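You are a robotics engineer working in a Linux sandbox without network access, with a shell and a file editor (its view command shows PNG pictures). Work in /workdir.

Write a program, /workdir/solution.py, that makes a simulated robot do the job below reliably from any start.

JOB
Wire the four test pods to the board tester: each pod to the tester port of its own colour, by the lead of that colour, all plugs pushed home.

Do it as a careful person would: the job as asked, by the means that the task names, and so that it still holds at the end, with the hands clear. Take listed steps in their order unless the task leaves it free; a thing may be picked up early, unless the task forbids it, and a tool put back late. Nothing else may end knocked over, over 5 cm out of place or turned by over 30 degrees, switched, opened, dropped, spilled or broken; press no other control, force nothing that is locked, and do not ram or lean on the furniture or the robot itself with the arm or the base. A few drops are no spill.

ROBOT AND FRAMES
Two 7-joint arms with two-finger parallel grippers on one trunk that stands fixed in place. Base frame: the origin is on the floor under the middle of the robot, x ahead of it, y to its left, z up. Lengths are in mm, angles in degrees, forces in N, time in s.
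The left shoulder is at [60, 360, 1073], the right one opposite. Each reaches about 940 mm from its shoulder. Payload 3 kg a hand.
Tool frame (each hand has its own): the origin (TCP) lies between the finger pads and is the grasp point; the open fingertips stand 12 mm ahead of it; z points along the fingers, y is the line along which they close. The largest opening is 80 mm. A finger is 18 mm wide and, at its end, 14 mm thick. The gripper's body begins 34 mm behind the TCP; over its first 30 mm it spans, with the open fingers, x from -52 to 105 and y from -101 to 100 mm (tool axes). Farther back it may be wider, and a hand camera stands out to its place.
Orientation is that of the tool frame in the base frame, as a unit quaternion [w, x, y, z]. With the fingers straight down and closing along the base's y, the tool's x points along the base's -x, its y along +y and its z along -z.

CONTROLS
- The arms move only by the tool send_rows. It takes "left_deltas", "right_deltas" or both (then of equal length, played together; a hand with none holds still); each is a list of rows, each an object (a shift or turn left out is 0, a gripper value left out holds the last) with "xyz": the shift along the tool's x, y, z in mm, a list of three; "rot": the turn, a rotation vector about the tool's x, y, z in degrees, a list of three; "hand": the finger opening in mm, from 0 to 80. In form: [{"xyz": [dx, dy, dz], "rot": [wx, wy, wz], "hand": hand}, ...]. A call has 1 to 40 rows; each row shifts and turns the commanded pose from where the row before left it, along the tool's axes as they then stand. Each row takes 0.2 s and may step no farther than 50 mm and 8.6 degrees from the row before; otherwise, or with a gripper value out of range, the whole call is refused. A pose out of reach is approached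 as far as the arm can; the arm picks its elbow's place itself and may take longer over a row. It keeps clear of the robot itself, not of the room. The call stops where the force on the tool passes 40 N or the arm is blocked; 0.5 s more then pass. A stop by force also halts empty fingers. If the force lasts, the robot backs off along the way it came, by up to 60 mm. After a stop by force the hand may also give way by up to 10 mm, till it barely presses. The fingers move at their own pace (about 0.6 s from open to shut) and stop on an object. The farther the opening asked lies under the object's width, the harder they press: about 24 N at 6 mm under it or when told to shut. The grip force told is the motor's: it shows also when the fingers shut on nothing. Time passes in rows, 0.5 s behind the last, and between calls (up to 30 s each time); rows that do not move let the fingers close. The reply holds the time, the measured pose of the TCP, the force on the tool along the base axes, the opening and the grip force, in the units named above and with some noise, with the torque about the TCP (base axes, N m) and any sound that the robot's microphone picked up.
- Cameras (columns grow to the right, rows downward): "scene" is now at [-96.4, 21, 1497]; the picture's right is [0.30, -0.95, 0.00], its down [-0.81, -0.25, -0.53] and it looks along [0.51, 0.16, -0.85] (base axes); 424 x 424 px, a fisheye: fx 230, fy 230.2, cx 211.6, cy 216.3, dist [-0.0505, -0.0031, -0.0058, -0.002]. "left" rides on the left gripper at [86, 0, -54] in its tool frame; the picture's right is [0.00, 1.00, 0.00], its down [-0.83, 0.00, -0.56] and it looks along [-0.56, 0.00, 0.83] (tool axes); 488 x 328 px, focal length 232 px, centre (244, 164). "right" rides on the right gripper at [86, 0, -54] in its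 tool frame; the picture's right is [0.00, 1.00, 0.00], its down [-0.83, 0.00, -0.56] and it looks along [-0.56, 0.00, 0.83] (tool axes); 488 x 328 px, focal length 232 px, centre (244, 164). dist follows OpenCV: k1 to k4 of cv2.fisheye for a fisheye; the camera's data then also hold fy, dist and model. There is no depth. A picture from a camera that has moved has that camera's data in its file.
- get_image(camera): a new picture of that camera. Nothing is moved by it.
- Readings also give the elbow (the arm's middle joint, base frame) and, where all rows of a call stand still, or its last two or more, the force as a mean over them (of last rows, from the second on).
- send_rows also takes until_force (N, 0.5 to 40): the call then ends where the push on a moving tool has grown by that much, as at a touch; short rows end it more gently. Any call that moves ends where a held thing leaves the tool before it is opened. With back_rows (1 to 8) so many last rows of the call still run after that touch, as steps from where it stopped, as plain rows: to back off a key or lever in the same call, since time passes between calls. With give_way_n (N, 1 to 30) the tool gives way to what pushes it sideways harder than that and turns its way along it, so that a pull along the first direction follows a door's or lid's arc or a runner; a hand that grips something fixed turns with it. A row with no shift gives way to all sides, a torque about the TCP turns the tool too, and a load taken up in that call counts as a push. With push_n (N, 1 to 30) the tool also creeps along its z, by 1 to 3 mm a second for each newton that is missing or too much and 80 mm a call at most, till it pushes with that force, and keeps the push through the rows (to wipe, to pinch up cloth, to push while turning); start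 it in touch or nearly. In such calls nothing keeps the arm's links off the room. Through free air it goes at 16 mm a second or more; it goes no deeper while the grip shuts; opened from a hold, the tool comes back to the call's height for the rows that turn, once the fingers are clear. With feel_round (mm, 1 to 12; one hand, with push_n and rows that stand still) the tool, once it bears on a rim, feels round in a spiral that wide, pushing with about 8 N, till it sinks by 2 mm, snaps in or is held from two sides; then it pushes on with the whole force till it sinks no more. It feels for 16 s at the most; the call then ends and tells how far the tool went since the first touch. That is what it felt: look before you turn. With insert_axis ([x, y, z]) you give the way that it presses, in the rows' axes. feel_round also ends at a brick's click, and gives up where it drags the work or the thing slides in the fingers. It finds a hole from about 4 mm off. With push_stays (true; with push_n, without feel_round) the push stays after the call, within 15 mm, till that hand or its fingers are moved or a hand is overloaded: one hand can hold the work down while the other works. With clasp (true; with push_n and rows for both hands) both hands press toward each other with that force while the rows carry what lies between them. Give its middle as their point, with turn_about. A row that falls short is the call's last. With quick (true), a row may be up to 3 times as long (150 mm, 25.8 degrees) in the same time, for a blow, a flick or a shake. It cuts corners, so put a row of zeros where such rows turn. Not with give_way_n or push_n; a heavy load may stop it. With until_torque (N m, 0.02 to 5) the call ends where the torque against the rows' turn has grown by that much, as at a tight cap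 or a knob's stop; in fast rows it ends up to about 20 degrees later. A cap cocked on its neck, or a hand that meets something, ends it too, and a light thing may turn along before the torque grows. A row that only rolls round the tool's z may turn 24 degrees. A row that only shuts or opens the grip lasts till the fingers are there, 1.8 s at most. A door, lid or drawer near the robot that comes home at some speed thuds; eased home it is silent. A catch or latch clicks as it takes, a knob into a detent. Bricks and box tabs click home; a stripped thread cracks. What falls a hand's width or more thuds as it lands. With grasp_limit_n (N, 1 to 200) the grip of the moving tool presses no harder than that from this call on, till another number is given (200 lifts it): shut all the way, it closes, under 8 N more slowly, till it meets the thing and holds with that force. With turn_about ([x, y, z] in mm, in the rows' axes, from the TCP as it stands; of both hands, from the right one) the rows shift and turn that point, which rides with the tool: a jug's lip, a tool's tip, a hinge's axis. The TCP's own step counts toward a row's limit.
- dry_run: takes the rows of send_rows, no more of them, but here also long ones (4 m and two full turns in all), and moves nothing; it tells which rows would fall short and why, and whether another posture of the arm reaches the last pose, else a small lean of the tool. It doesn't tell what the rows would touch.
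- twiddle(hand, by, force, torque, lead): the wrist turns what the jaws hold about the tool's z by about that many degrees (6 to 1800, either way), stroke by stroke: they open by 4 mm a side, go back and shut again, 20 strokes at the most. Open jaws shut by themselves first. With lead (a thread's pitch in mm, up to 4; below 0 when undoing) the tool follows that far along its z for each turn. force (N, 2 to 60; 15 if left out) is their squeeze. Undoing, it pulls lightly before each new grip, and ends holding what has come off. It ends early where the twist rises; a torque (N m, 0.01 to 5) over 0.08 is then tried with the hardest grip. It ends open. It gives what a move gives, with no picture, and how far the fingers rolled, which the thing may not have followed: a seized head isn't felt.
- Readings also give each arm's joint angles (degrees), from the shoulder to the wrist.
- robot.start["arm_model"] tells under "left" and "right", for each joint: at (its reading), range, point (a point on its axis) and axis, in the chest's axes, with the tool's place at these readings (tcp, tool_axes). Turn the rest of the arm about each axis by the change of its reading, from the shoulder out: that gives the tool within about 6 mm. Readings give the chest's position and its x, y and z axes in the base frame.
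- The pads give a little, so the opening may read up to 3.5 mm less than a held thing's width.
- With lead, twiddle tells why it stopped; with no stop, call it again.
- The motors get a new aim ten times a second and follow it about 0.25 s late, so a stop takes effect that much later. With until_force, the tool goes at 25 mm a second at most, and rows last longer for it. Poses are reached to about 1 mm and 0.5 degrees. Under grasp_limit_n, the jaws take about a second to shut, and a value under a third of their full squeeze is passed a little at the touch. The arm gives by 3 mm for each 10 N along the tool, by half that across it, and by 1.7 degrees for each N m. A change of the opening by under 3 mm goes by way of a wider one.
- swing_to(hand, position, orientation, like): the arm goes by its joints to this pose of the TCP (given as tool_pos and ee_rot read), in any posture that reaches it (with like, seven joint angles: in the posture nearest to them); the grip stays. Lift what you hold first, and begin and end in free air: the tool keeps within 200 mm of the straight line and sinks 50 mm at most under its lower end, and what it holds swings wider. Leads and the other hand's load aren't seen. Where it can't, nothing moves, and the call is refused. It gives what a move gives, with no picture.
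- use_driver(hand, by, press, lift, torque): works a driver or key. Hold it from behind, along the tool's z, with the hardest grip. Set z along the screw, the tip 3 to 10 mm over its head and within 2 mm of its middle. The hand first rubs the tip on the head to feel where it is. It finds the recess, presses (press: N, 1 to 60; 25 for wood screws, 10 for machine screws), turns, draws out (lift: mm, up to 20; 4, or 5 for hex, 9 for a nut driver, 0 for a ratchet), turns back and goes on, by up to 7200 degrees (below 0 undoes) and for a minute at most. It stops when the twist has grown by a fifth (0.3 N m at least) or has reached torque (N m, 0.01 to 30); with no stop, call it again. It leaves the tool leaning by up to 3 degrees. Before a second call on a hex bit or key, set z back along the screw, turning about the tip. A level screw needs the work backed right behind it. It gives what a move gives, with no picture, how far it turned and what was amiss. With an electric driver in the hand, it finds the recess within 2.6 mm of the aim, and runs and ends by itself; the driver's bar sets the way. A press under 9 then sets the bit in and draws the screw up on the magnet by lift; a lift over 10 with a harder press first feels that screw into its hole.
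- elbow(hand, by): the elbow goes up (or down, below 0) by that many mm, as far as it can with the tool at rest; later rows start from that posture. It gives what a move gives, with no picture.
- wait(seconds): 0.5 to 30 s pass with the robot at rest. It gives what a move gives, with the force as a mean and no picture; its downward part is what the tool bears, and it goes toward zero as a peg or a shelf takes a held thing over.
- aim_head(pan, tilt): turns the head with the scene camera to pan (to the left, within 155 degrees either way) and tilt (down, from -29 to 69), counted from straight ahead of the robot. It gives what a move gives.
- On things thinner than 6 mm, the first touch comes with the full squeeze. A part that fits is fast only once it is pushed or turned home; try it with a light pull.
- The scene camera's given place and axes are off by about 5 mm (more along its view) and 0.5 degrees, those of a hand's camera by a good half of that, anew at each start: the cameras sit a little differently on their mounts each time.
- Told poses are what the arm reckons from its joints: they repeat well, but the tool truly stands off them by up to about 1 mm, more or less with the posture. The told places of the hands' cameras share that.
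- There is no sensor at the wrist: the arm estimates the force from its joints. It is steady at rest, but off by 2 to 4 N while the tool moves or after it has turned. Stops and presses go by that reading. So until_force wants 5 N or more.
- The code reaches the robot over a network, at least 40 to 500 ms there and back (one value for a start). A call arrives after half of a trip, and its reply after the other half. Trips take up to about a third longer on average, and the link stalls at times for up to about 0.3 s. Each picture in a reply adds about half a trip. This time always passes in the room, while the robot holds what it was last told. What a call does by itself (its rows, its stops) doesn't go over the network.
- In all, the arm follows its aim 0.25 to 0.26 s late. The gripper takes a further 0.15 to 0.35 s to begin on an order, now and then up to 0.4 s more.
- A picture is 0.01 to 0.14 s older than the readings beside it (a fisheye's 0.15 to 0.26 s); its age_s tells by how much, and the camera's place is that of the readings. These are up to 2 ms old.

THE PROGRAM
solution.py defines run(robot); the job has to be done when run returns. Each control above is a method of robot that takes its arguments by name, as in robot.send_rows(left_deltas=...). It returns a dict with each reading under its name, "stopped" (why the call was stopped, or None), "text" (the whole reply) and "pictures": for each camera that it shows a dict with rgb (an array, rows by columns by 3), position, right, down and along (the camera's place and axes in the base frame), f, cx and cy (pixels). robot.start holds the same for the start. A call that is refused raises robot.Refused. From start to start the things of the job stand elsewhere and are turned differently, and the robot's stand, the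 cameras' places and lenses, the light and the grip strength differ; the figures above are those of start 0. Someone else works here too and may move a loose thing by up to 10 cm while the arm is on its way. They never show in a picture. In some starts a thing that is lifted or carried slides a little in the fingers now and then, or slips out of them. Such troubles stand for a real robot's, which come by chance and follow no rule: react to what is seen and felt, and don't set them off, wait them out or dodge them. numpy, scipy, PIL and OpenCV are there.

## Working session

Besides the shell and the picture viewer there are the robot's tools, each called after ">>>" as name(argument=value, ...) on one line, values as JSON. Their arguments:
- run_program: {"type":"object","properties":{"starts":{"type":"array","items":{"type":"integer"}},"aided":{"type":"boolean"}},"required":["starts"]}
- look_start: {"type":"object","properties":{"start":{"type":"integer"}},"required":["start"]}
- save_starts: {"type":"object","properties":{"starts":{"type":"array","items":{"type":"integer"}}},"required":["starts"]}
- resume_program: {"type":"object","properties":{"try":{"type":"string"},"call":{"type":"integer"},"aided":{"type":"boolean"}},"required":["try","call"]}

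Start 0 reads:
time_s: 0.0
left_tool_pos: [418.1, 344.4, 1032.1]
left_ee_rot: [0.0, 0.0, 1.0, 0.0]
left_contact_force: [0.0, 0.0, 0.0]
left_torque: [0.0, 0.0, 0.0]
left_width: 80.0
left_finger_force: 0.0
left_joint angles: [2.4, -31.4, 0.1, 155.4, 0.1, 56.0, 2.4]
left_elbow: [-34.0, 363.9, 1385.9]
right_tool_pos: [408.8, -36.9, 1085.0]
right_ee_rot: [0.0, 0.0, 1.0, 0.0]
right_contact_force: [0.0, 0.0, 0.0]
right_torque: [0.0, 0.0, 0.0]
right_width: 80.0
right_finger_force: 0.0
right_joint angles: [37.0, -13.0, 5.5, 130.9, 1.4, 62.0, 41.7]
right_elbow: [61.8, -347.9, 1399.1]
chest position: [0.0, -0.0, 1073.1]
chest axes: [[1.0, 0.0, 0.0], [0.0, 1.0, 0.0], [0.0, 0.0, 1.0]]
head pan, tilt: [17.3, 58.0]
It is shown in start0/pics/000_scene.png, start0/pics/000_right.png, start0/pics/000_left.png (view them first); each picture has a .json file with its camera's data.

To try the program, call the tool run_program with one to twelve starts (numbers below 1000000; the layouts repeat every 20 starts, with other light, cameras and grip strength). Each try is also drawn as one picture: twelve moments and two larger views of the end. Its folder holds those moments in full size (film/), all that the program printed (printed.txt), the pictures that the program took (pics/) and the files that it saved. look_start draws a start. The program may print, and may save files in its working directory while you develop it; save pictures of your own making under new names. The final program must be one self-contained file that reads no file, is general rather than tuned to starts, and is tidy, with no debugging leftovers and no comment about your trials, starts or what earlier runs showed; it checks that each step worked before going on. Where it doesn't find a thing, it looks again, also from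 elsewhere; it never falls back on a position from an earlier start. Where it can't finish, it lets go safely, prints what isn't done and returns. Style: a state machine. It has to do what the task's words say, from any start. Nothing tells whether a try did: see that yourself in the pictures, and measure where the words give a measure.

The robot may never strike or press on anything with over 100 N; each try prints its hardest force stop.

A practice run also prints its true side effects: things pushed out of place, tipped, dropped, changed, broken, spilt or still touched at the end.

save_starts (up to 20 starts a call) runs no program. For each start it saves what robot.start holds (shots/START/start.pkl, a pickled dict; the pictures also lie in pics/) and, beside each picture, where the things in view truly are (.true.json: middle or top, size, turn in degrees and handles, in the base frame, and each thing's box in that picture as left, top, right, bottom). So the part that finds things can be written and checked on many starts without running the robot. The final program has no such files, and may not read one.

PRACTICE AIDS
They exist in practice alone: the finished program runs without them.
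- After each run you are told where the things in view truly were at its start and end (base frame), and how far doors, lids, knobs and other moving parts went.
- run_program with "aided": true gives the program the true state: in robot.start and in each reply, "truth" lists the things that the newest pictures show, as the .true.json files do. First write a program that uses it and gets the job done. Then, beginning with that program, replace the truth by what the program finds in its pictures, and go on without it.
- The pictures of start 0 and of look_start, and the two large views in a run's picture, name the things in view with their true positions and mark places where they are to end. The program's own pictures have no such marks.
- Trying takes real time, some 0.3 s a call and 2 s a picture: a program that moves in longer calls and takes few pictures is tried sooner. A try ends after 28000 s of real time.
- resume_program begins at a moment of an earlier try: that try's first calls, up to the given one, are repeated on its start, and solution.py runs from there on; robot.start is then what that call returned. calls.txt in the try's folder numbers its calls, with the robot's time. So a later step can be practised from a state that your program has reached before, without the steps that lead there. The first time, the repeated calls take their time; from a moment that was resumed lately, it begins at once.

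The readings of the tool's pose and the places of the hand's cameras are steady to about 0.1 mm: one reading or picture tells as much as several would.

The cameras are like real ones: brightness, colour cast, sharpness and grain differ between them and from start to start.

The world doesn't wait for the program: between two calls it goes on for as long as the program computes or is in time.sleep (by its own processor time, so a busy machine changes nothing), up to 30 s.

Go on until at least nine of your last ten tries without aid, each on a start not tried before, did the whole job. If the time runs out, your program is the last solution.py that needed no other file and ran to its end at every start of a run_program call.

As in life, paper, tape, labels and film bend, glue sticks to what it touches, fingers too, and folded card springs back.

```bash
cd /workdir; ls -laR . | head -60; for f in start0/pics/*.json; do echo $f; cat $f; echo; done; nproc; free -g; python3 -V
```

```text
.:
total 16
drwxr-xr-x  4 agent agent 4096 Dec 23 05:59 .
drwxr-xr-x 22 root  root  4096 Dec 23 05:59 ..
drwxr-xr-x  2 agent agent 4096 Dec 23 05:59 pics
drwxr-xr-x  3 agent agent 4096 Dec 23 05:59 start0

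./pics:
total 8
drwxr-xr-x 2 agent agent 4096 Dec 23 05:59 .
drwxr-xr-x 4 agent agent 4096 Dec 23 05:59 ..

./start0:
total 12
drwxr-xr-x 3 agent agent 4096 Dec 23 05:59 .
drwxr-xr-x 4 agent agent 4096 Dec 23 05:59 ..
drwxr-xr-x 2 agent agent 4096 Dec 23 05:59 pics

./start0/pics:
total 768
drwxr-xr-x 2 agent agent   4096 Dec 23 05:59 .
drwxr-xr-x 3 agent agent   4096 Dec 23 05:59 ..
-rw-r--r-- 1 agent agent    193 Jan  1  1970 000_left.json
-rw-r--r-- 1 agent agent 248648 Jan  1  1970 000_left.png
-rw-r--r-- 1 agent agent    193 Jan  1  1970 000_right.json
-rw-r--r-- 1 agent agent 273632 Jan  1  1970 000_right.png
-rw-r--r-- 1 agent agent    273 Jan  1  1970 000_scene.json
-rw-r--r-- 1 agent agent 238188 Jan  1  1970 000_scene.png
start0/pics/000_left.json
{"position": [331.1, 344.2, 1087.1], "right": [0.0004, 1.0, 0.0005], "down": [0.8266, -0.0006, 0.5629], "along": [0.5629, 0.0002, -0.8266], "f": 232.4, "cx": 244.0, "cy": 164.0, "age_s": 0.034}
start0/pics/000_right.json
{"position": [323.0, -36.3, 1139.0], "right": [0.0004, 1.0, 0.0007], "down": [0.8266, -0.0008, 0.5627], "along": [0.5627, 0.0003, -0.8266], "f": 232.4, "cx": 244.0, "cy": 164.0, "age_s": 0.029}
start0/pics/000_scene.json
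{"position": [-96.4, 21.0, 1497.0], "right": [0.2972, -0.9548, 0.0], "down": [-0.8094, -0.2519, -0.5304], "along": [0.5065, 0.1577, -0.8477], "f": 230.0, "cx": 211.6, "cy": 216.3, "fy": 230.2, "dist": [-0.0505, -0.0031, -0.0058, -0.002], "model": "fisheye", "age_s": 0.253}
2
               total        used        free      shared  buff/cache   available
Mem:               3           0           3           0           0           3
Swap:              0           0           0
Python 3.13.15
```

View /workdir/start0/pics/000_scene.png

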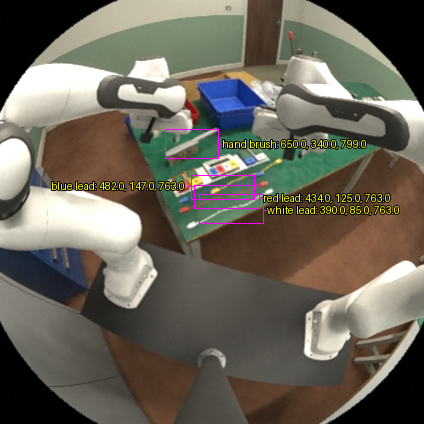

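View /workdir/start0/pics/000_right.png

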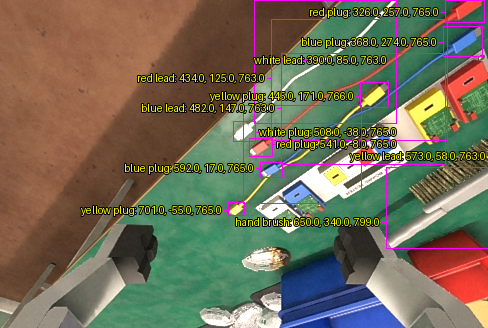

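View /workdir/start0/pics/000_left.png

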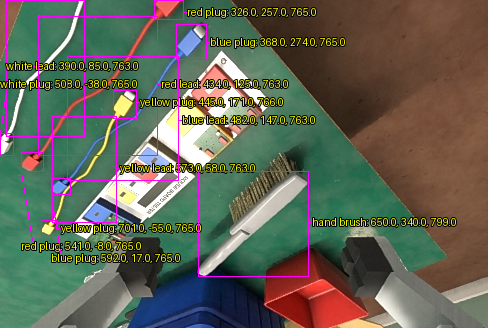

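>>> save_starts(starts=[0,1,2,3,4,5,6,7,8,9,10,11,12,13,14,15,16,17,18,19])

```text
shots/0: start.pkl, pics/000_scene.true.json, pics/000_right.true.json, pics/000_left.true.json
shots/1: start.pkl, pics/000_scene.true.json, pics/000_right.true.json, pics/000_left.true.json
shots/2: start.pkl, pics/000_scene.true.json, pics/000_right.true.json, pics/000_left.true.json
shots/3: start.pkl, pics/000_scene.true.json, pics/000_right.true.json, pics/000_left.true.json
shots/4: start.pkl, pics/000_scene.true.json, pics/000_right.true.json, pics/000_left.true.json
shots/5: start.pkl, pics/000_scene.true.json, pics/000_right.true.json, pics/000_left.true.json
shots/6: start.pkl, pics/000_scene.true.json, pics/000_right.true.json, pics/000_left.true.json
shots/7: start.pkl, pics/000_scene.true.json, pics/000_right.true.json, pics/000_left.true.json
shots/8: start.pkl, pics/000_scene.true.json, pics/000_right.true.json, pics/000_left.true.json
shots/9: start.pkl, pics/000_scene.true.json, pics/000_right.true.json, pics/000_left.true.json
shots/10: start.pkl, pics/000_scene.true.json, pics/000_right.true.json, pics/000_left.true.json
shots/11: start.pkl, pics/000_scene.true.json, pics/000_right.true.json, pics/000_left.true.json
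shots/12: start.pkl, pics/000_scene.true.json, pics/000_right.true.json, pics/000_left.true.json
shots/13: start.pkl, pics/000_scene.true.json, pics/000_right.true.json, pics/000_left.true.json
shots/14: start.pkl, pics/000_scene.true.json, pics/000_right.true.json, pics/000_left.true.json
shots/15: start.pkl, pics/000_scene.true.json, pics/000_right.true.json, pics/000_left.true.json
shots/16: start.pkl, pics/000_scene.true.json, pics/000_right.true.json, pics/000_left.true.json
shots/17: start.pkl, pics/000_scene.true.json, pics/000_right.true.json, pics/000_left.true.json
shots/18: start.pkl, pics/000_scene.true.json, pics/000_right.true.json, pics/000_left.true.json
shots/19: start.pkl, pics/000_scene.true.json, pics/000_right.true.json, pics/000_left.true.json
```

```bash
cd /workdir; ls -la shots/0 shots/0/pics; for f in shots/0/pics/*.true.json; do echo $f; cat $f; echo; done; python3 -c "
import pickle
s=pickle.load(open('shots/0/start.pkl','rb'))
for k,v in s.items():
    if k=='pictures':
        for c,p in v.items(): print(c,{kk:(vv if kk!='rgb' else vv.shape) for kk,vv in p.items()})
    else: print(k,':',v)
"; pip list 2>/dev/null
```

```text
shots/0:
total 1484
drwxr-xr-x  3 agent agent    4096 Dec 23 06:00 .
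drwxr-xr-x 22 agent agent    4096 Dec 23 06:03 ..
drwxr-xr-x  2 agent agent    4096 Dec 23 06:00 pics
-rw-r--r--  1 agent agent 1504505 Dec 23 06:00 start.pkl

shots/0/pics:
total 784
drwxr-xr-x 2 agent agent   4096 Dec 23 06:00 .
drwxr-xr-x 3 agent agent   4096 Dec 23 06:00 ..
-rw-r--r-- 1 agent agent    193 Jan  1  1970 000_left.json
-rw-r--r-- 1 agent agent 246445 Jan  1  1970 000_left.png
-rw-r--r-- 1 agent agent   2217 Jan  1  1970 000_left.true.json
-rw-r--r-- 1 agent agent    193 Jan  1  1970 000_right.json
-rw-r--r-- 1 agent agent 272805 Jan  1  1970 000_right.png
-rw-r--r-- 1 agent agent   2232 Jan  1  1970 000_right.true.json
-rw-r--r-- 1 agent agent    273 Jan  1  1970 000_scene.json
-rw-r--r-- 1 agent agent 244179 Jan  1  1970 000_scene.png
-rw-r--r-- 1 agent agent   2010 Jan  1  1970 000_scene.true.json
shots/0/pics/000_left.true.json
{"time_s": 0.0, "things": [{"name": "white lead", "centre": [390.0, 85.0, 763.0], "corners": [[493.0, -22.0, 765.0], [493.0, -22.0, 765.0], [286.0, 192.0, 765.0], [286.0, 192.0, 765.0]], "top_z": 765.0, "box": [6, 0, 84, 136]}, {"name": "white plug", "centre": [508.0, -38.0, 765.0], "size": [17.0, 11.0, 47.0], "yaw": -136.0, "tilt": 90, "foot_top_z": [760.0, 771.0], "box": [0, 133, 13, 155]}, {"name": "red lead", "centre": [434.0, 125.0, 763.0], "corners": [[528.0, 9.0, 765.0], [528.0, 9.0, 765.0], [340.0, 240.0, 765.0], [340.0, 240.0, 765.0]], "top_z": 765.0, "box": [38, 16, 157, 155]}, {"name": "red plug", "centre": [326.0, 257.0, 765.0], "size": [17.0, 11.0, 47.0], "yaw": -141.0, "tilt": 90, "foot_top_z": [760.0, 771.0], "box": [154, 0, 183, 19]}, {"name": "red plug", "centre": [541.0, -8.0, 765.0], "size": [17.0, 11.0, 47.0], "yaw": -141.0, "tilt": 90, "foot_top_z": [760.0, 771.0], "box": [21, 152, 43, 171]}, {"name": "yellow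 lead", "centre": [573.0, 58.0, 763.0], "corners": [[461.0, 157.0, 766.0], [685.0, -41.0, 765.0], [685.0, -41.0, 765.0], [461.0, 157.0, 766.0]], "top_z": 766.0, "box": [52, 116, 116, 222]}, {"name": "yellow plug", "centre": [445.0, 171.0, 766.0], "size": [17.0, 11.0, 47.0], "yaw": -132.0, "tilt": 88, "foot_top_z": [760.0, 772.0], "box": [113, 90, 136, 118]}, {"name": "yellow plug", "centre": [701.0, -55.0, 765.0], "size": [17.0, 11.0, 47.0], "yaw": -132.0, "tilt": 90, "foot_top_z": [760.0, 771.0], "box": [41, 220, 57, 235]}, {"name": "blue lead", "centre": [482.0, 147.0, 763.0], "corners": [[579.0, 34.0, 765.0], [579.0, 34.0, 765.0], [382.0, 258.0, 765.0], [382.0, 258.0, 765.0]], "top_z": 765.0, "box": [67, 56, 178, 180]}, {"name": "blue plug", "centre": [368.0, 274.0, 765.0], "size": [17.0, 11.0, 47.0], "yaw": -138.0, "tilt": 90, "foot_top_z": [760.0, 771.0], "box": [176, 24, 206, 59]}, {"name": "blue plug", "centre": [592.0, 17.0, 765.0], "size": [17.0, 11.0, 47.0], "yaw": -143.0, "tilt": 90, "foot_top_z": [760.0, 771.0], "box": [51, 178, 70, 194]}, {"name": "hand brush", "centre": [650.0, 340.0, 799.0], "size": [284.0, 36.0, 78.0], "yaw": 143.0, "tilt": 0, "foot_top_z": [760.0, 838.0], "handles": [[718.0, 289.0, 823.0]], "box": [198, 171, 308, 276]}]}
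shots/0/pics/000_right.true.json
{"time_s": 0.0, "things": [{"name": "white lead", "centre": [390.0, 85.0, 763.0], "corners": [[493.0, -22.0, 765.0], [493.0, -22.0, 765.0], [286.0, 192.0, 765.0], [286.0, 192.0, 765.0]], "top_z": 765.0, "box": [254, 0, 396, 123]}, {"name": "white plug", "centre": [508.0, -38.0, 765.0], "size": [17.0, 11.0, 47.0], "yaw": -136.0, "tilt": 90, "foot_top_z": [760.0, 771.0], "box": [233, 121, 255, 141]}, {"name": "red lead", "centre": [434.0, 125.0, 763.0], "corners": [[528.0, 9.0, 765.0], [528.0, 9.0, 765.0], [340.0, 240.0, 765.0], [340.0, 240.0, 765.0]], "top_z": 765.0, "box": [271, 19, 447, 140]}, {"name": "red plug", "centre": [326.0, 257.0, 765.0], "size": [17.0, 11.0, 47.0], "yaw": -141.0, "tilt": 90, "foot_top_z": [760.0, 771.0], "box": [445, 0, 484, 22]}, {"name": "red plug", "centre": [541.0, -8.0, 765.0], "size": [17.0, 11.0, 47.0], "yaw": -141.0, "tilt": 90, "foot_top_z": [760.0, 771.0], "box": [249, 138, 272, 156]}, {"name": "yellow lead", "centre": [573.0, 58.0, 763.0], "corners": [[461.0, 157.0, 766.0], [685.0, -41.0, 765.0], [685.0, -41.0, 765.0], [461.0, 157.0, 766.0]], "top_z": 766.0, "box": [243, 105, 361, 203]}, {"name": "yellow plug", "centre": [445.0, 171.0, 766.0], "size": [17.0, 11.0, 47.0], "yaw": -132.0, "tilt": 88, "foot_top_z": [760.0, 772.0], "box": [360, 82, 388, 107]}, {"name": "yellow plug", "centre": [701.0, -55.0, 765.0], "size": [17.0, 11.0, 47.0], "yaw": -132.0, "tilt": 90, "foot_top_z": [760.0, 771.0], "box": [228, 202, 244, 215]}, {"name": "blue lead", "centre": [482.0, 147.0, 763.0], "corners": [[579.0, 34.0, 765.0], [579.0, 34.0, 765.0], [382.0, 258.0, 765.0], [382.0, 258.0, 765.0]], "top_z": 765.0, "box": [281, 53, 445, 164]}, {"name": "blue plug", "centre": [368.0, 274.0, 765.0], "size": [17.0, 11.0, 47.0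], "yaw": -138.0, "tilt": 90, "foot_top_z": [760.0, 771.0], "box": [443, 26, 482, 56]}, {"name": "blue plug", "centre": [592.0, 17.0, 765.0], "size": [17.0, 11.0, 47.0], "yaw": -143.0, "tilt": 90, "foot_top_z": [760.0, 771.0], "box": [260, 162, 282, 177]}, {"name": "hand brush", "centre": [650.0, 340.0, 799.0], "size": [284.0, 36.0, 78.0], "yaw": 143.0, "tilt": 0, "foot_top_z": [760.0, 838.0], "handles": [[718.0, 289.0, 823.0]], "box": [386, 167, 488, 248]}]}
shots/0/pics/000_scene.true.json
{"time_s": 0.0, "things": [{"name": "white lead", "centre": [390.0, 85.0, 763.0], "corners": [[493.0, -22.0, 765.0], [493.0, -22.0, 765.0], [286.0, 192.0, 765.0], [286.0, 192.0, 765.0]], "top_z": 765.0, "box": [199, 194, 263, 223]}, {"name": "white plug", "centre": [508.0, -38.0, 765.0], "size": [17.0, 11.0, 47.0], "yaw": -136.0, "tilt": 90, "foot_top_z": [760.0, 771.0]}, {"name": "red lead", "centre": [434.0, 125.0, 763.0], "corners": [[528.0, 9.0, 765.0], [528.0, 9.0, 765.0], [340.0, 240.0, 765.0], [340.0, 240.0, 765.0]], "top_z": 765.0, "box": [194, 185, 259, 208]}, {"name": "red plug", "centre": [326.0, 257.0, 765.0], "size": [17.0, 11.0, 47.0], "yaw": -141.0, "tilt": 90, "foot_top_z": [760.0, 771.0]}, {"name": "red plug", "centre": [541.0, -8.0, 765.0], "size": [17.0, 11.0, 47.0], "yaw": -141.0, "tilt": 90, "foot_top_z": [760.0, 771.0]}, {"name": "yellow lead", "centre": [573.0, 58.0, 763.0], "corners": [[461.0, 157.0, 766.0], [685.0, -41.0, 765.0], [685.0, -41.0, 765.0], [461.0, 157.0, 766.0]], "top_z": 766.0}, {"name": "yellow plug", "centre": [445.0, 171.0, 766.0], "size": [17.0, 11.0, 47.0], "yaw": -132.0, "tilt": 88, "foot_top_z": [760.0, 772.0]}, {"name": "yellow plug", "centre": [701.0, -55.0, 765.0], "size": [17.0, 11.0, 47.0], "yaw": -132.0, "tilt": 90, "foot_top_z": [760.0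, 771.0]}, {"name": "blue lead", "centre": [482.0, 147.0, 763.0], "corners": [[579.0, 34.0, 765.0], [579.0, 34.0, 765.0], [382.0, 258.0, 765.0], [382.0, 258.0, 765.0]], "top_z": 765.0, "box": [191, 175, 254, 199]}, {"name": "blue plug", "centre": [368.0, 274.0, 765.0], "size": [17.0, 11.0, 47.0], "yaw": -138.0, "tilt": 90, "foot_top_z": [760.0, 771.0]}, {"name": "blue plug", "centre": [592.0, 17.0, 765.0], "size": [17.0, 11.0, 47.0], "yaw": -143.0, "tilt": 90, "foot_top_z": [760.0, 771.0]}, {"name": "hand brush", "centre": [650.0, 340.0, 799.0], "size": [284.0, 36.0, 78.0], "yaw": 143.0, "tilt": 0, "foot_top_z": [760.0, 838.0], "handles": [[718.0, 289.0, 823.0]], "box": [165, 129, 218, 158]}]}
stopped : None
text : time_s: 0.0
left_tool_pos: [418.1, 344.4, 1032.1]
left_ee_rot: [0.0, 0.0, 1.0, 0.0]
left_contact_force: [0.0, 0.0, 0.0]
left_torque: [0.0, 0.0, 0.0]
left_width: 80.0
left_finger_force: 0.0
left_joint angles: [2.4, -31.4, 0.1, 155.4, 0.1, 56.0, 2.4]
left_elbow: [-34.0, 363.9, 1385.9]
right_tool_pos: [408.8, -36.9, 1085.0]
right_ee_rot: [0.0, 0.0, 1.0, 0.0]
right_contact_force: [0.0, 0.0, 0.0]
right_torque: [0.0, 0.0, 0.0]
right_width: 80.0
right_finger_force: 0.0
right_joint angles: [37.0, -13.0, 5.5, 130.9, 1.4, 62.0, 41.7]
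right_elbow: [61.8, -347.9, 1399.1]
chest position: [0.0, -0.0, 1073.1]
chest axes: [[1.0, 0.0, 0.0], [0.0, 1.0, 0.0], [0.0, 0.0, 1.0]]
head pan, tilt: [17.3, 58.0]
time_s : 0.0
left_tool_pos : [418.1, 344.4, 1032.1]
left_ee_rot : [0.0, 0.0, 1.0, 0.0]
left_contact_force : [0.0, 0.0, 0.0]
left_torque : [0.0, 0.0, 0.0]
left_width : 80.0
left_finger_force : 0.0
left_joint angles : [2.4, -31.4, 0.1, 155.4, 0.1, 56.0, 2.4]
left_elbow : [-34.0, 363.9, 1385.9]
right_tool_pos : [408.8, -36.9, 1085.0]
right_ee_rot : [0.0, 0.0, 1.0, 0.0]
right_contact_force : [0.0, 0.0, 0.0]
right_torque : [0.0, 0.0, 0.0]
right_width : 80.0
right_finger_force : 0.0
right_joint angles : [37.0, -13.0, 5.5, 130.9, 1.4, 62.0, 41.7]
right_elbow : [61.8, -347.9, 1399.1]
chest position : [0.0, -0.0, 1073.1]
chest axes : [[1.0, 0.0, 0.0], [0.0, 1.0, 0.0], [0.0, 0.0, 1.0]]
head pan, tilt : [17.3, 58.0]
scene {'position': array([ -96.4,   21. , 1497. ]), 'right': array([ 0.2972, -0.9548,  0.    ]), 'down': array([-0.8094, -0.2519, -0.5304]), 'along': array([ 0.5065,  0.1577, -0.8477]), 'f': 230.0, 'cx': 211.6, 'cy': 216.3, 'fy': 230.2, 'dist': array([-0.0505, -0.0031, -0.0058, -0.002 ]), 'model': 'fisheye', 'age_s': 0.253, 'rgb': (424, 424, 3)}
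right {'position': array([ 323. ,  -36.3, 1139. ]), 'right': array([4.e-04, 1.e+00, 7.e-04]), 'down': array([ 8.266e-01, -8.000e-04,  5.627e-01]), 'along': array([ 5.627e-01,  3.000e-04, -8.266e-01]), 'f': 232.4, 'cx': 244.0, 'cy': 164.0, 'age_s': 0.029, 'rgb': (328, 488, 3)}
left {'position': array([ 331.1,  344.2, 1087.1]), 'right': array([4.e-04, 1.e+00, 5.e-04]), 'down': array([ 8.266e-01, -6.000e-04,  5.629e-01]), 'along': array([ 5.629e-01,  2.000e-04, -8.266e-01]), 'f': 232.4, 'cx': 244.0, 'cy': 164.0, 'age_s': 0.034, 'rgb': (328, 488, 3)}
arm_model : {'left': {'at': [2.37, -31.35, 0.13, 155.38, 0.08, 55.97, 2.4], 'range': [[-164.0, 164.0], [-99.0, 99.0], [-164.0, 164.0], [6.0, 174.0], [-164.0, 164.0], [-33.0, 179.0], [-209.0, 119.0]], 'point': [[60.0, 360.0, 0.0], [60.0, 360.0, 0.0], [-104.3, 366.8, 269.9], [-33.9, 363.7, 312.8], [330.2, 348.1, 166.3], [330.2, 348.1, 166.3], [418.1, 344.4, 59.3]], 'axis': [[0.0, 0.0, -1.0], [0.0414, 0.9991, 0.0], [0.5199, -0.0215, -0.854], [0.0433, 0.9991, 0.0012], [-0.8281, 0.0352, 0.5595], [0.0425, 0.9991, 0.0], [-0.0001, 0.0, 1.0]], 'slides': [False, False, False, False, False, False, False], 'tcp': [418.1, 344.3, -40.7], 'tool_axes': [[-1.0, 0.0005, -0.0001], [0.0005, 1.0, 0.0], [0.0001, 0.0, -1.0]]}, 'right': {'at': [36.96, -12.98, 5.52, 130.93, 1.41, 62.01, 41.7], 'range': [[-164.0, 164.0], [-99.0, 99.0], [-164.0, 164.0], [6.0, 174.0], [-164.0, 164.0], [-33.0, 179.0], [-209.0, 119.0]], 'point': [[60.0, -360.0, 0.0], [60.0, -360.0, 0.0], [3.3, -402.7, 307.9], [62.5, -348.2, 326.4], [343.3, -95.5, 218.9], [343.3, -95.5, 218.9], [409.0, -37.0, 111.9]], 'axis': [[0.0, 0.0, 1.0], [-0.6013, 0.7991, 0.0], [-0.1795, -0.1351, 0.9744], [-0.6733, 0.7391, -0.0216], [0.6595, 0.5871, -0.4694], [-0.6649, 0.747, 0.0002], [-0.0001, 0.0001,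 -1.0]], 'slides': [False, False, False, False, False, False, False], 'tcp': [409.0, -37.0, 11.9], 'tool_axes': [[-1.0, 0.0004, 0.0001], [0.0004, 1.0, 0.0001], [-0.0001, 0.0001, -1.0]]}}
```

```bash
cd /workdir; mkdir -p v; cat > mont.py <<'E'
import sys,cv2,numpy as np
def mont(files,out,cols,scale=1.0):
    ims=[cv2.imread(f) for f in files]
    ims=[cv2.resize(i,None,fx=scale,fy=scale,interpolation=cv2.INTER_CUBIC) for i in ims]
    h=max(i.shape[0] for i in ims); w=max(i.shape[1] for i in ims)
    rows=(len(ims)+cols-1)//cols
    M=np.zeros((rows*h,cols*w,3),np.uint8)
    for k,i in enumerate(ims):
        M[k//cols*h:k//cols*h+i.shape[0],k%cols*w:k%cols*w+i.shape[1]]=i
    cv2.imwrite(out,M)
if __name__=='__main__':
    mont(sys.argv[4:],sys.argv[1],int(sys.argv[2]),float(sys.argv[3]))
E
python3 mont.py v/a.png 1 2.5 shots/0/pics/000_left.png shots/0/pics/000_right.png
python3 mont.py v/b.png 4 1 shots/{0,1,2,3,4,5,6,7,8,9,10,11}/pics/000_scene.png
```

```text
(no output)
```

View /workdir/v/a.png

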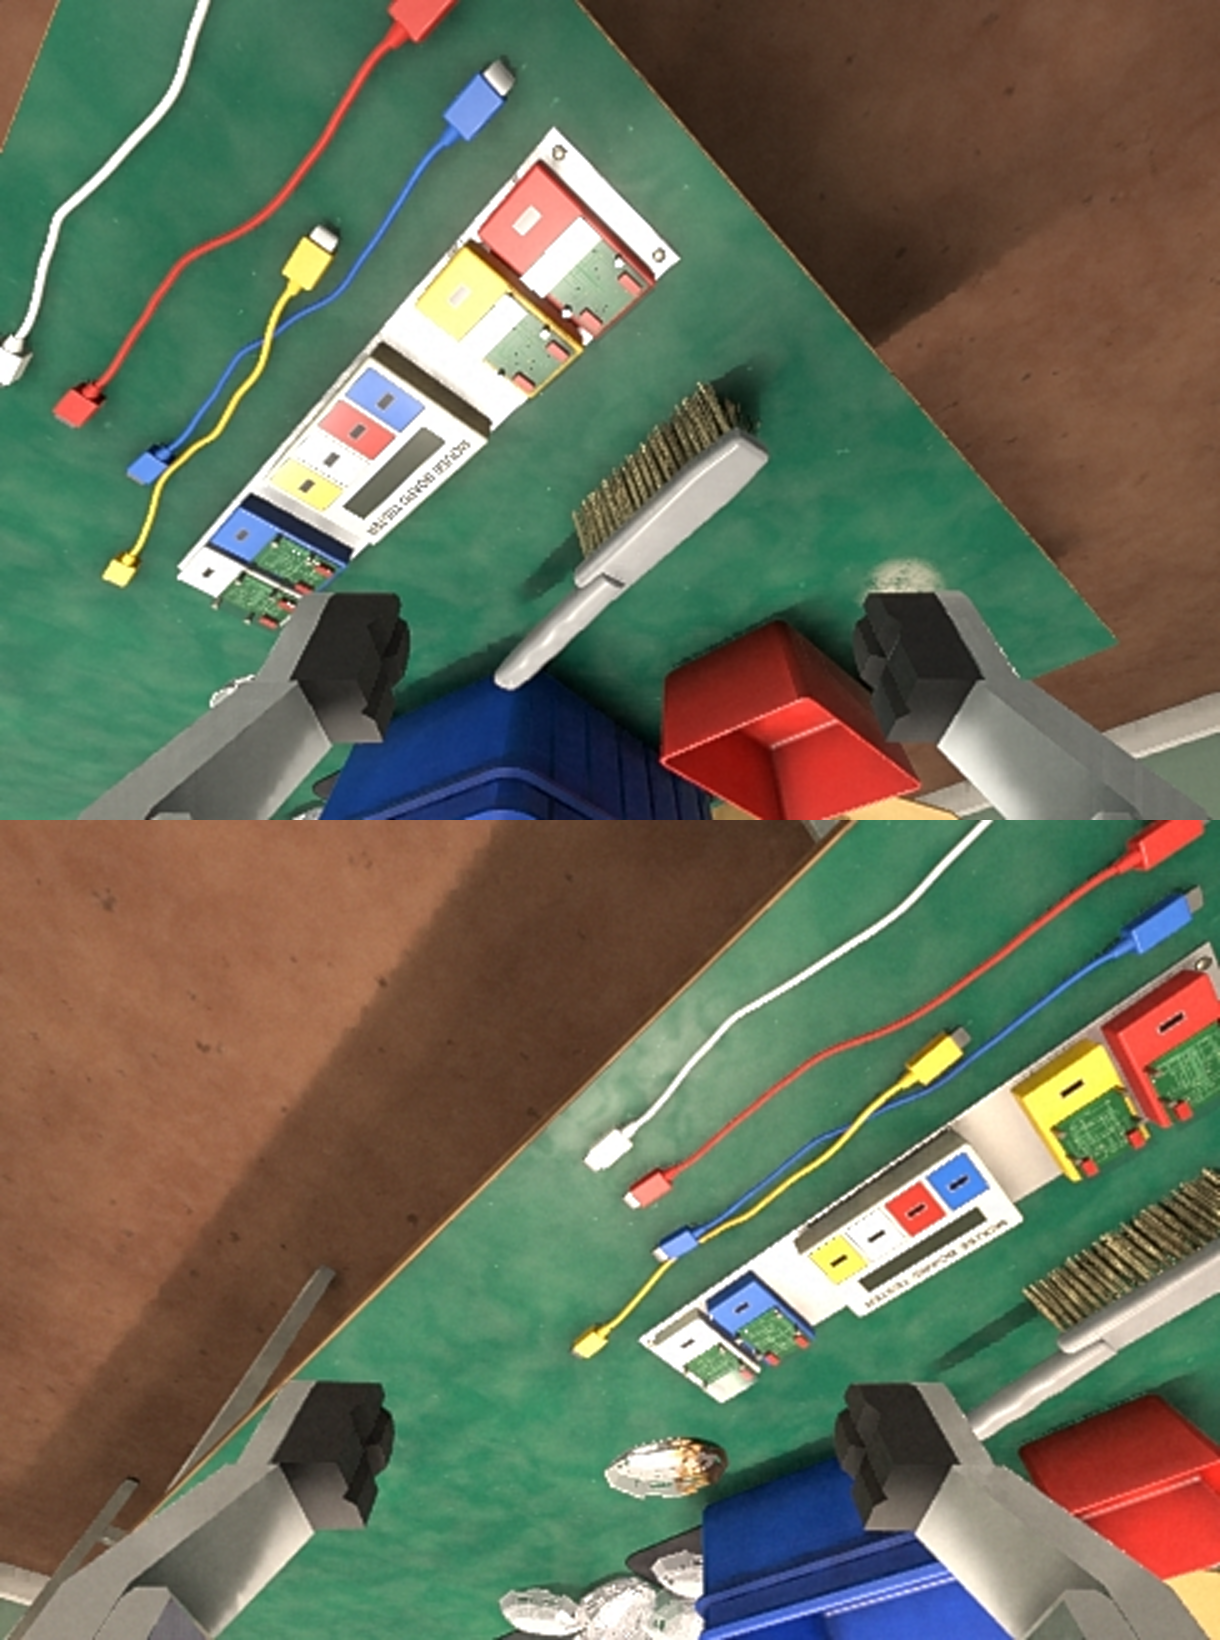

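View /workdir/v/b.png

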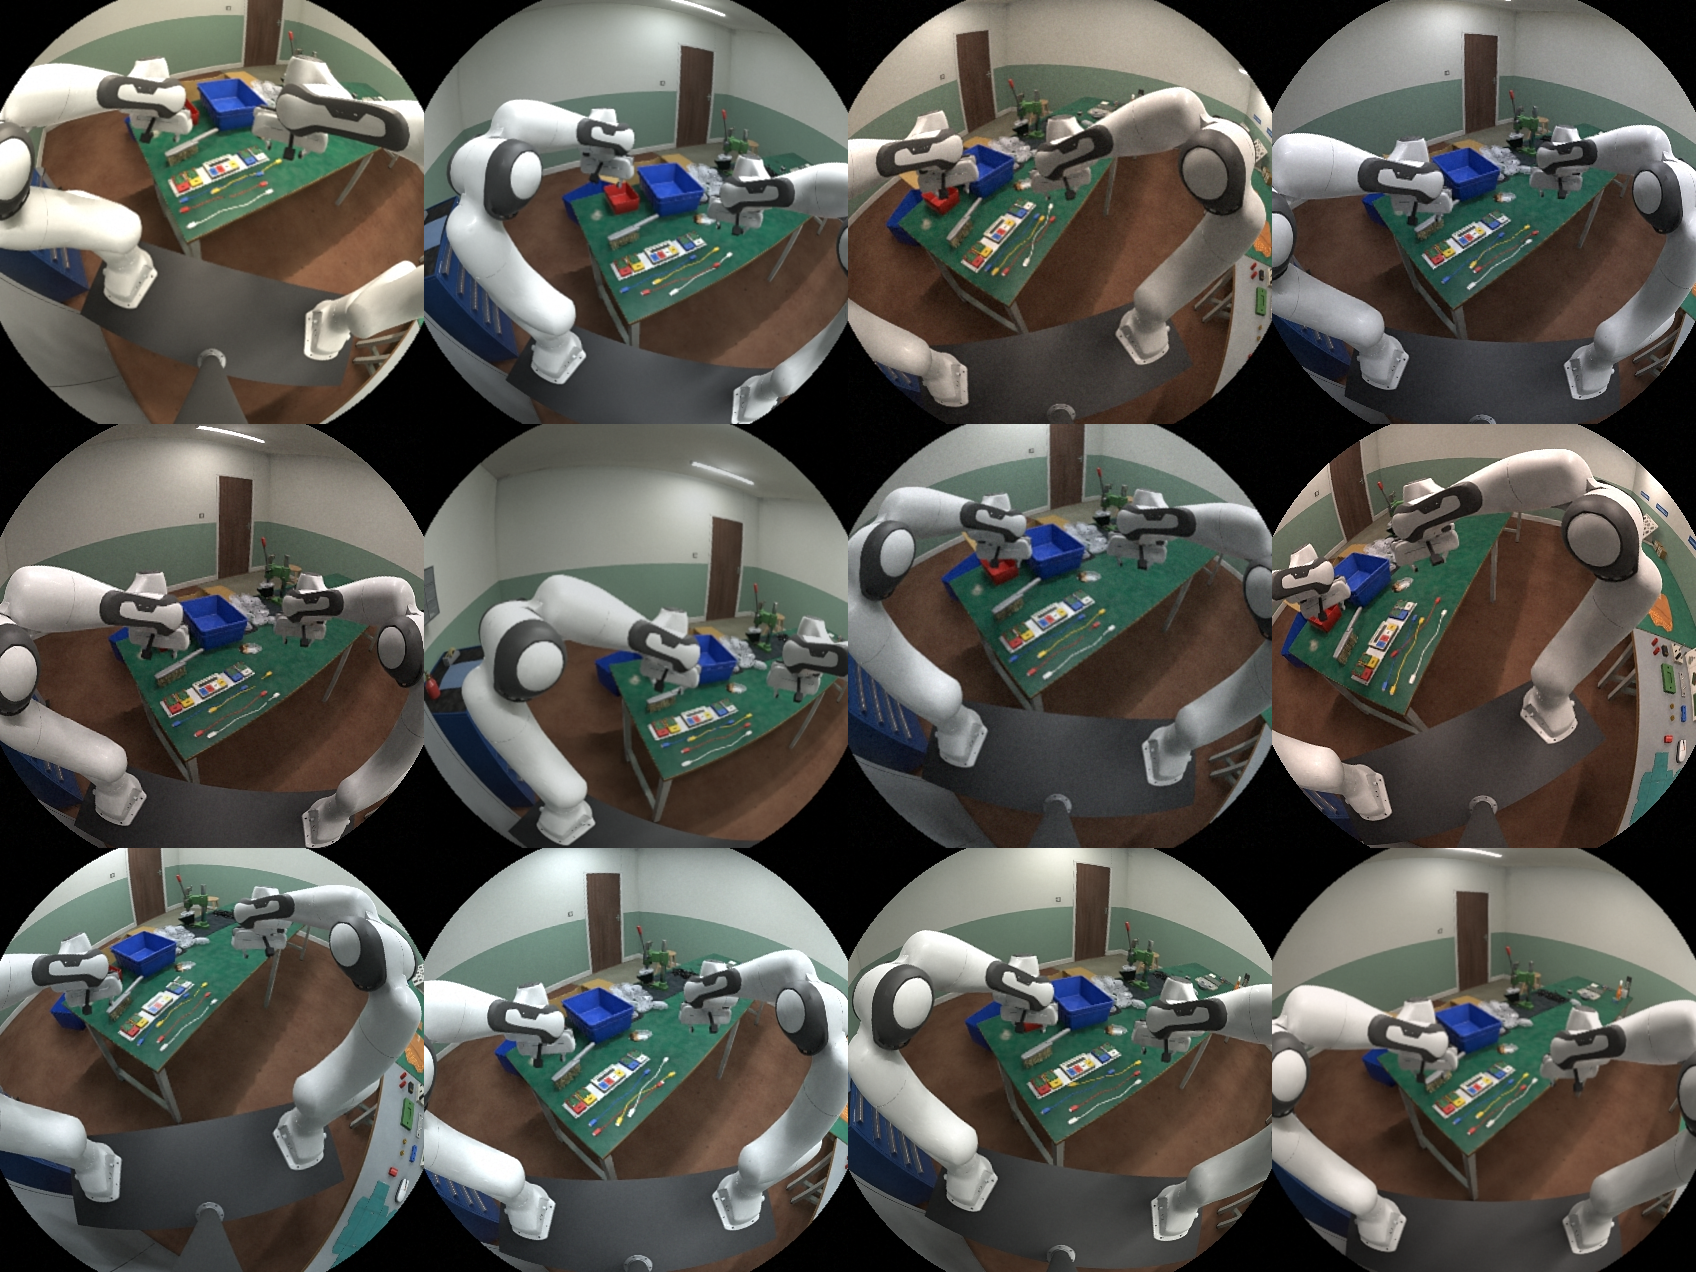

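```bash
cd /workdir; python3 mont.py v/a.png 4 1 shots/{1,2,3,4,5,6,7,8,9,10}/pics/000_{left,right}.png
python3 - <<'E'
import json,glob,pickle
for s in range(20):
    seen={}
    for c in ['scene','left','right']:
        for t in json.load(open(f'shots/{s}/pics/000_{c}.true.json'))['things']:
            seen[(t['name'],tuple(t['centre']))]=t
    st=pickle.load(open(f'shots/{s}/start.pkl','rb'))
    print('start',s,st['left_tool_pos'],st['right_tool_pos'],st['head pan, tilt'],st['chest position'], st['pictures']['left']['f'],st['pictures']['right']['f'],st['pictures']['left']['rgb'].shape)
    print('   ',[(k[0][:1]+k[0][-4:],[int(x) for x in k[1]],int(t.get('yaw',0)),t.get('tilt')) for k,t in seen.items() if 'lead' not in k[0]])
E
```

```text
start 0 [418.1, 344.4, 1032.1] [408.8, -36.9, 1085.0] [17.3, 58.0] [0.0, -0.0, 1073.1] 232.4 232.4 (328, 488, 3)
    [('wplug', [508, -38, 765], -136, 90), ('rplug', [326, 257, 765], -141, 90), ('rplug', [541, -8, 765], -141, 90), ('yplug', [445, 171, 766], -132, 88), ('yplug', [701, -55, 765], -132, 90), ('bplug', [368, 274, 765], -138, 90), ('bplug', [592, 17, 765], -143, 90), ('hrush', [650, 340, 799], 143, 0)]
start 1 [579.0, 373.0, 1107.0] [572.0, -103.8, 1017.7] [19.3, 38.1] [0.0, -0.0, 1072.8] 232.4 232.4 (328, 488, 3)
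    [('wplug', [693, -164, 765], -128, 90), ('rplug', [611, -106, 769], -142, 93), ('yplug', [711, -97, 765], -131, 90), ('bplug', [627, 8, 765], -132, 90), ('hrush', [686, 304, 799], 143, 0), ('shell', [905, -14, 774], 107, 0)]
start 2 [533.8, 159.1, 1101.7] [512.1, -203.1, 1021.6] [-16.6, 44.2] [0.1, -0.2, 1073.0] 232.4 232.4 (328, 488, 3)
    [('wplug', [447, -41, 765], -127, 90), ('wplug', [735, -219, 765], -118, 90), ('rplug', [422, 49, 765], -136, 90), ('rplug', [647, -203, 765], -138, 90), ('yplug', [432, 90, 765], -138, 90), ('yplug', [665, -157, 765], -133, 90), ('bplug', [458, 117, 765], -138, 90), ('bplug', [687, -135, 765], -138, 90), ('hrush', [721, 198, 799], 143, 0)]
start 3 [467.3, 236.9, 1030.7] [638.9, -223.8, 1026.9] [3.9, 40.9] [-0.1, 0.1, 1073.1] 232.4 232.4 (328, 488, 3)
    [('wplug', [381, 75, 765], -132, 90), ('wplug', [629, -160, 765], -138, 90), ('rplug', [461, 58, 765], -139, 90), ('rplug', [687, -197, 765], -148, 90), ('yplug', [484, 79, 766], -121, 87), ('yplug', [722, -159, 765], -141, 90), ('bplug', [399, 179, 765], -129, 90), ('bplug', [663, -34, 766], -127, 90), ('hrush', [721, 269, 799], 143, 0), ('shell', [940, -50, 774], 107, 0)]
start 4 [470.1, 289.9, 1053.9] [654.0, -186.9, 1027.3] [10.7, 36.0] [0.1, 0.0, 1072.8] 232.4 232.4 (328, 488, 3)
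    [('wplug', [366, 95, 765], -136, 90), ('wplug', [605, -149, 765], -136, 90), ('rplug', [363, 145, 765], -134, 90), ('rplug', [609, -91, 765], -134, 90), ('yplug', [486, 114, 765], -132, 90), ('yplug', [739, -116, 765], -132, 90), ('bplug', [388, 240, 765], -135, 90), ('bplug', [629, -1, 765], -135, 90), ('hrush', [686, 304, 799], 143, 0), ('shell', [905, -14, 774], 107, 0)]
start 5 [537.5, 220.5, 1049.3] [572.4, -208.7, 1099.0] [26.3, 26.0] [0.1, -0.0, 1073.1] 232.4 232.4 (328, 488, 3)
    [('wplug', [447, 79, 765], -133, 90), ('wplug', [697, -154, 765], -133, 90), ('rplug', [511, 103, 765], -136, 90), ('rplug', [749, -141, 765], -136, 90), ('yplug', [582, 99, 766], -133, 89), ('yplug', [818, -145, 765], -136, 90), ('bplug', [508, 192, 765], -136, 90), ('bplug', [743, -54, 766], -139, 89), ('hrush', [792, 269, 799], 143, 0)]
start 6 [584.9, 273.8, 1034.1] [578.5, -182.0, 1075.4] [6.1, 53.4] [-0.1, 0.0, 1073.2] 232.4 232.4 (328, 488, 3)
    [('wplug', [298, 83, 765], -134, 90), ('wplug', [544, -153, 765], -134, 90), ('rplug', [304, 144, 765], -133, 90), ('rplug', [555, -87, 765], -133, 90), ('yplug', [637, -113, 765], -132, 90), ('bplug', [591, -21, 765], -136, 90), ('hrush', [650, 269, 799], 143, 0), ('r bin', [884, 431, 800], 132, 0), ('shell', [870, -50, 774], 107, 0)]
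start 7 [574.5, 213.0, 1033.7] [518.6, -167.3, 1103.2] [-27.4, 52.7] [0.0, 0.1, 1073.2] 232.4 232.4 (328, 488, 3)
    [('wplug', [359, 18, 765], -133, 90), ('wplug', [610, -212, 765], -133, 90), ('rplug', [499, 55, 768], -158, 89), ('rplug', [702, -215, 765], -135, 90), ('yplug', [347, 106, 765], -128, 90), ('yplug', [614, -105, 766], -130, 88), ('bplug', [378, 131, 765], -128, 90), ('bplug', [645, -80, 765], -128, 90), ('hrush', [686, 234, 799], 143, 0)]
start 8 [511.0, 255.4, 1029.7] [612.9, -330.9, 1080.3] [-11.0, 57.2] [-0.0, 0.0, 1072.9] 232.4 232.4 (328, 488, 3)
    [('wplug', [487, 62, 765], -138, 90), ('wplug', [716, -191, 765], -138, 90), ('rplug', [533, 74, 765], -135, 90), ('rplug', [772, -169, 765], -135, 90), ('yplug', [622, 74, 766], -135, 90), ('yplug', [858, -169, 765], -137, 90), ('bplug', [538, 162, 765], -125, 90), ('bplug', [789, -65, 765], -138, 90), ('hrush', [827, 234, 799], 143, 0)]
start 9 [497.8, 262.8, 1007.6] [621.3, -304.7, 1015.8] [-3.0, 43.9] [-0.1, -0.1, 1073.1] 232.4 232.4 (328, 488, 3)
    [('wplug', [432, -14, 766], -118, 89), ('wplug', [721, -192, 765], -126, 90), ('rplug', [348, 118, 765], -138, 90), ('rplug', [568, -142, 767], -141, 90), ('yplug', [393, 35, 766], -115, 89), ('yplug', [624, -204, 765], -148, 90), ('bplug', [645, -93, 765], -132, 90), ('hrush', [686, 234, 799], 143, 0), ('shell', [905, -85, 774], 107, 0)]
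start 10 [544.7, 255.8, 1008.3] [507.2, -200.1, 1008.1] [11.7, 46.2] [-0.0, -0.1, 1073.2] 232.4 232.4 (328, 488, 3)
    [('wplug', [575, -194, 765], -137, 90), ('rplug', [627, -191, 765], -137, 90), ('yplug', [510, 85, 765], -155, 90), ('yplug', [696, -199, 765], -142, 90), ('bplug', [611, -70, 766], -130, 89), ('hrush', [686, 234, 799], 143, 0)]
start 11 [515.2, 194.1, 1011.3] [485.9, -279.0, 1006.0] [0.6, 38.1] [0.1, 0.0, 1073.0] 232.4 232.4 (328, 488, 3)
    [('wplug', [497, -22, 765], -130, 90), ('wplug', [756, -243, 765], -130, 90), ('rplug', [457, 53, 765], -133, 90), ('rplug', [708, -179, 765], -133, 90), ('yplug', [541, 23, 765], -132, 90), ('yplug', [797, -203, 765], -132, 90), ('bplug', [505, 117, 765], -134, 90), ('bplug', [749, -122, 765], -134, 90), ('hrush', [792, 198, 799], 143, 0)]
start 12 [638.0, 226.7, 1019.8] [577.5, -217.6, 1087.8] [13.4, 41.2] [0.1, -0.2, 1072.9] 232.4 232.4 (328, 488, 3)
    [('wplug', [645, -201, 765], -135, 90), ('rplug', [488, 20, 765], -132, 90), ('rplug', [743, -207, 765], -132, 90), ('yplug', [607, 34, 765], -148, 90), ('yplug', [851, -202, 765], -130, 90), ('bplug', [478, 82, 765], -130, 90), ('bplug', [740, -137, 765], -132, 90), ('hrush', [792, 198, 799], 143, 0)]
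start 13 [505.6, 204.8, 1048.3] [556.7, -186.5, 1038.3] [-18.6, 46.2] [0.0, 0.1, 1072.8] 232.4 232.4 (328, 488, 3)
    [('wplug', [474, -9, 765], -132, 90), ('wplug', [729, -236, 765], -132, 90), ('rplug', [417, 116, 765], -135, 90), ('rplug', [659, -125, 765], -135, 90), ('yplug', [544, 71, 765], -132, 90), ('yplug', [799, -156, 765], -132, 90), ('bplug', [481, 167, 765], -135, 90), ('bplug', [724, -73, 765], -135, 90), ('hrush', [756, 234, 799], 143, 0)]
start 14 [548.0, 226.0, 1050.9] [534.2, -179.8, 1061.3] [-5.1, 52.7] [-0.0, -0.1, 1072.9] 232.4 232.4 (328, 488, 3)
    [('wplug', [699, -223, 765], -131, 90), ('rplug', [563, -128, 765], -137, 90), ('yplug', [624, -126, 765], -136, 90), ('bplug', [447, 111, 765], -134, 90), ('bplug', [692, -126, 765], -134, 90), ('hrush', [686, 234, 799], 143, 0)]
start 15 [529.8, 323.0, 1045.1] [630.7, -170.1, 1102.0] [24.8, 59.7] [0.2, -0.1, 1073.1] 232.4 232.4 (328, 488, 3)
    [('wplug', [441, 132, 765], -135, 90), ('wplug', [688, -103, 765], -130, 90), ('rplug', [636, -39, 766], -128, 89), ('yplug', [449, 222, 765], -136, 90), ('yplug', [684, -24, 765], -136, 90), ('bplug', [505, 217, 765], -134, 90), ('bplug', [748, -22, 765], -134, 90), ('hrush', [721, 340, 799], 143, 0)]
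start 16 [490.7, 200.7, 1043.7] [547.8, -235.5, 1014.0] [-23.7, 54.9] [0.1, -0.0, 1072.9] 232.4 232.4 (328, 488, 3)
    [('wplug', [399, 11, 765], -133, 90), ('wplug', [662, -205, 765], -129, 90), ('rplug', [580, -175, 765], -141, 90), ('yplug', [410, 110, 765], -135, 90), ('yplug', [652, -131, 765], -135, 90), ('bplug', [421, 147, 765], -135, 90), ('bplug', [662, -94, 765], -135, 90), ('hrush', [686, 234, 799], 143, 0)]
start 17 [586.4, 272.8, 1086.0] [680.7, -140.1, 1105.6] [-7.8, 46.3] [-0.1, -0.0, 1073.1] 232.4 232.4 (328, 488, 3)
    [('wplug', [314, 146, 765], -135, 90), ('wplug', [554, -96, 765], -135, 90), ('rplug', [640, -101, 765], -133, 90), ('yplug', [652, -60, 765], -135, 90), ('bplug', [658, -13, 765], -135, 90), ('hrush', [686, 304, 799], 143, 0), ('shell', [905, -14, 774], 107, 0)]
start 18 [538.4, 374.9, 1051.1] [481.2, -63.0, 1040.1] [17.5, 51.6] [-0.0, 0.1, 1073.0] 232.4 232.4 (328, 488, 3)
    [('wplug', [401, 133, 765], -134, 90), ('wplug', [647, -103, 765], -134, 90), ('rplug', [402, 198, 765], -134, 90), ('rplug', [646, -39, 765], -134, 90), ('yplug', [446, 216, 765], -135, 90), ('yplug', [687, -25, 765], -135, 90), ('bplug', [676, 49, 765], -135, 90), ('hrush', [721, 340, 799], 143, 0)]
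start 19 [619.9, 316.0, 1113.1] [553.5, -276.1, 1076.4] [-30.3, 37.8] [0.1, -0.2, 1072.8] 232.4 232.4 (328, 488, 3)
    [('wplug', [369, 12, 765], -132, 90), ('wplug', [620, -218, 765], -132, 90), ('rplug', [361, 158, 765], -143, 90), ('rplug', [569, -113, 765], -143, 90), ('yplug', [456, 107, 769], -146, 94), ('yplug', [675, -154, 765], -134, 90), ('bplug', [427, 150, 766], -133, 90), ('bplug', [669, -92, 765], -135, 90), ('hrush', [686, 234, 799], 143, 0)]
```

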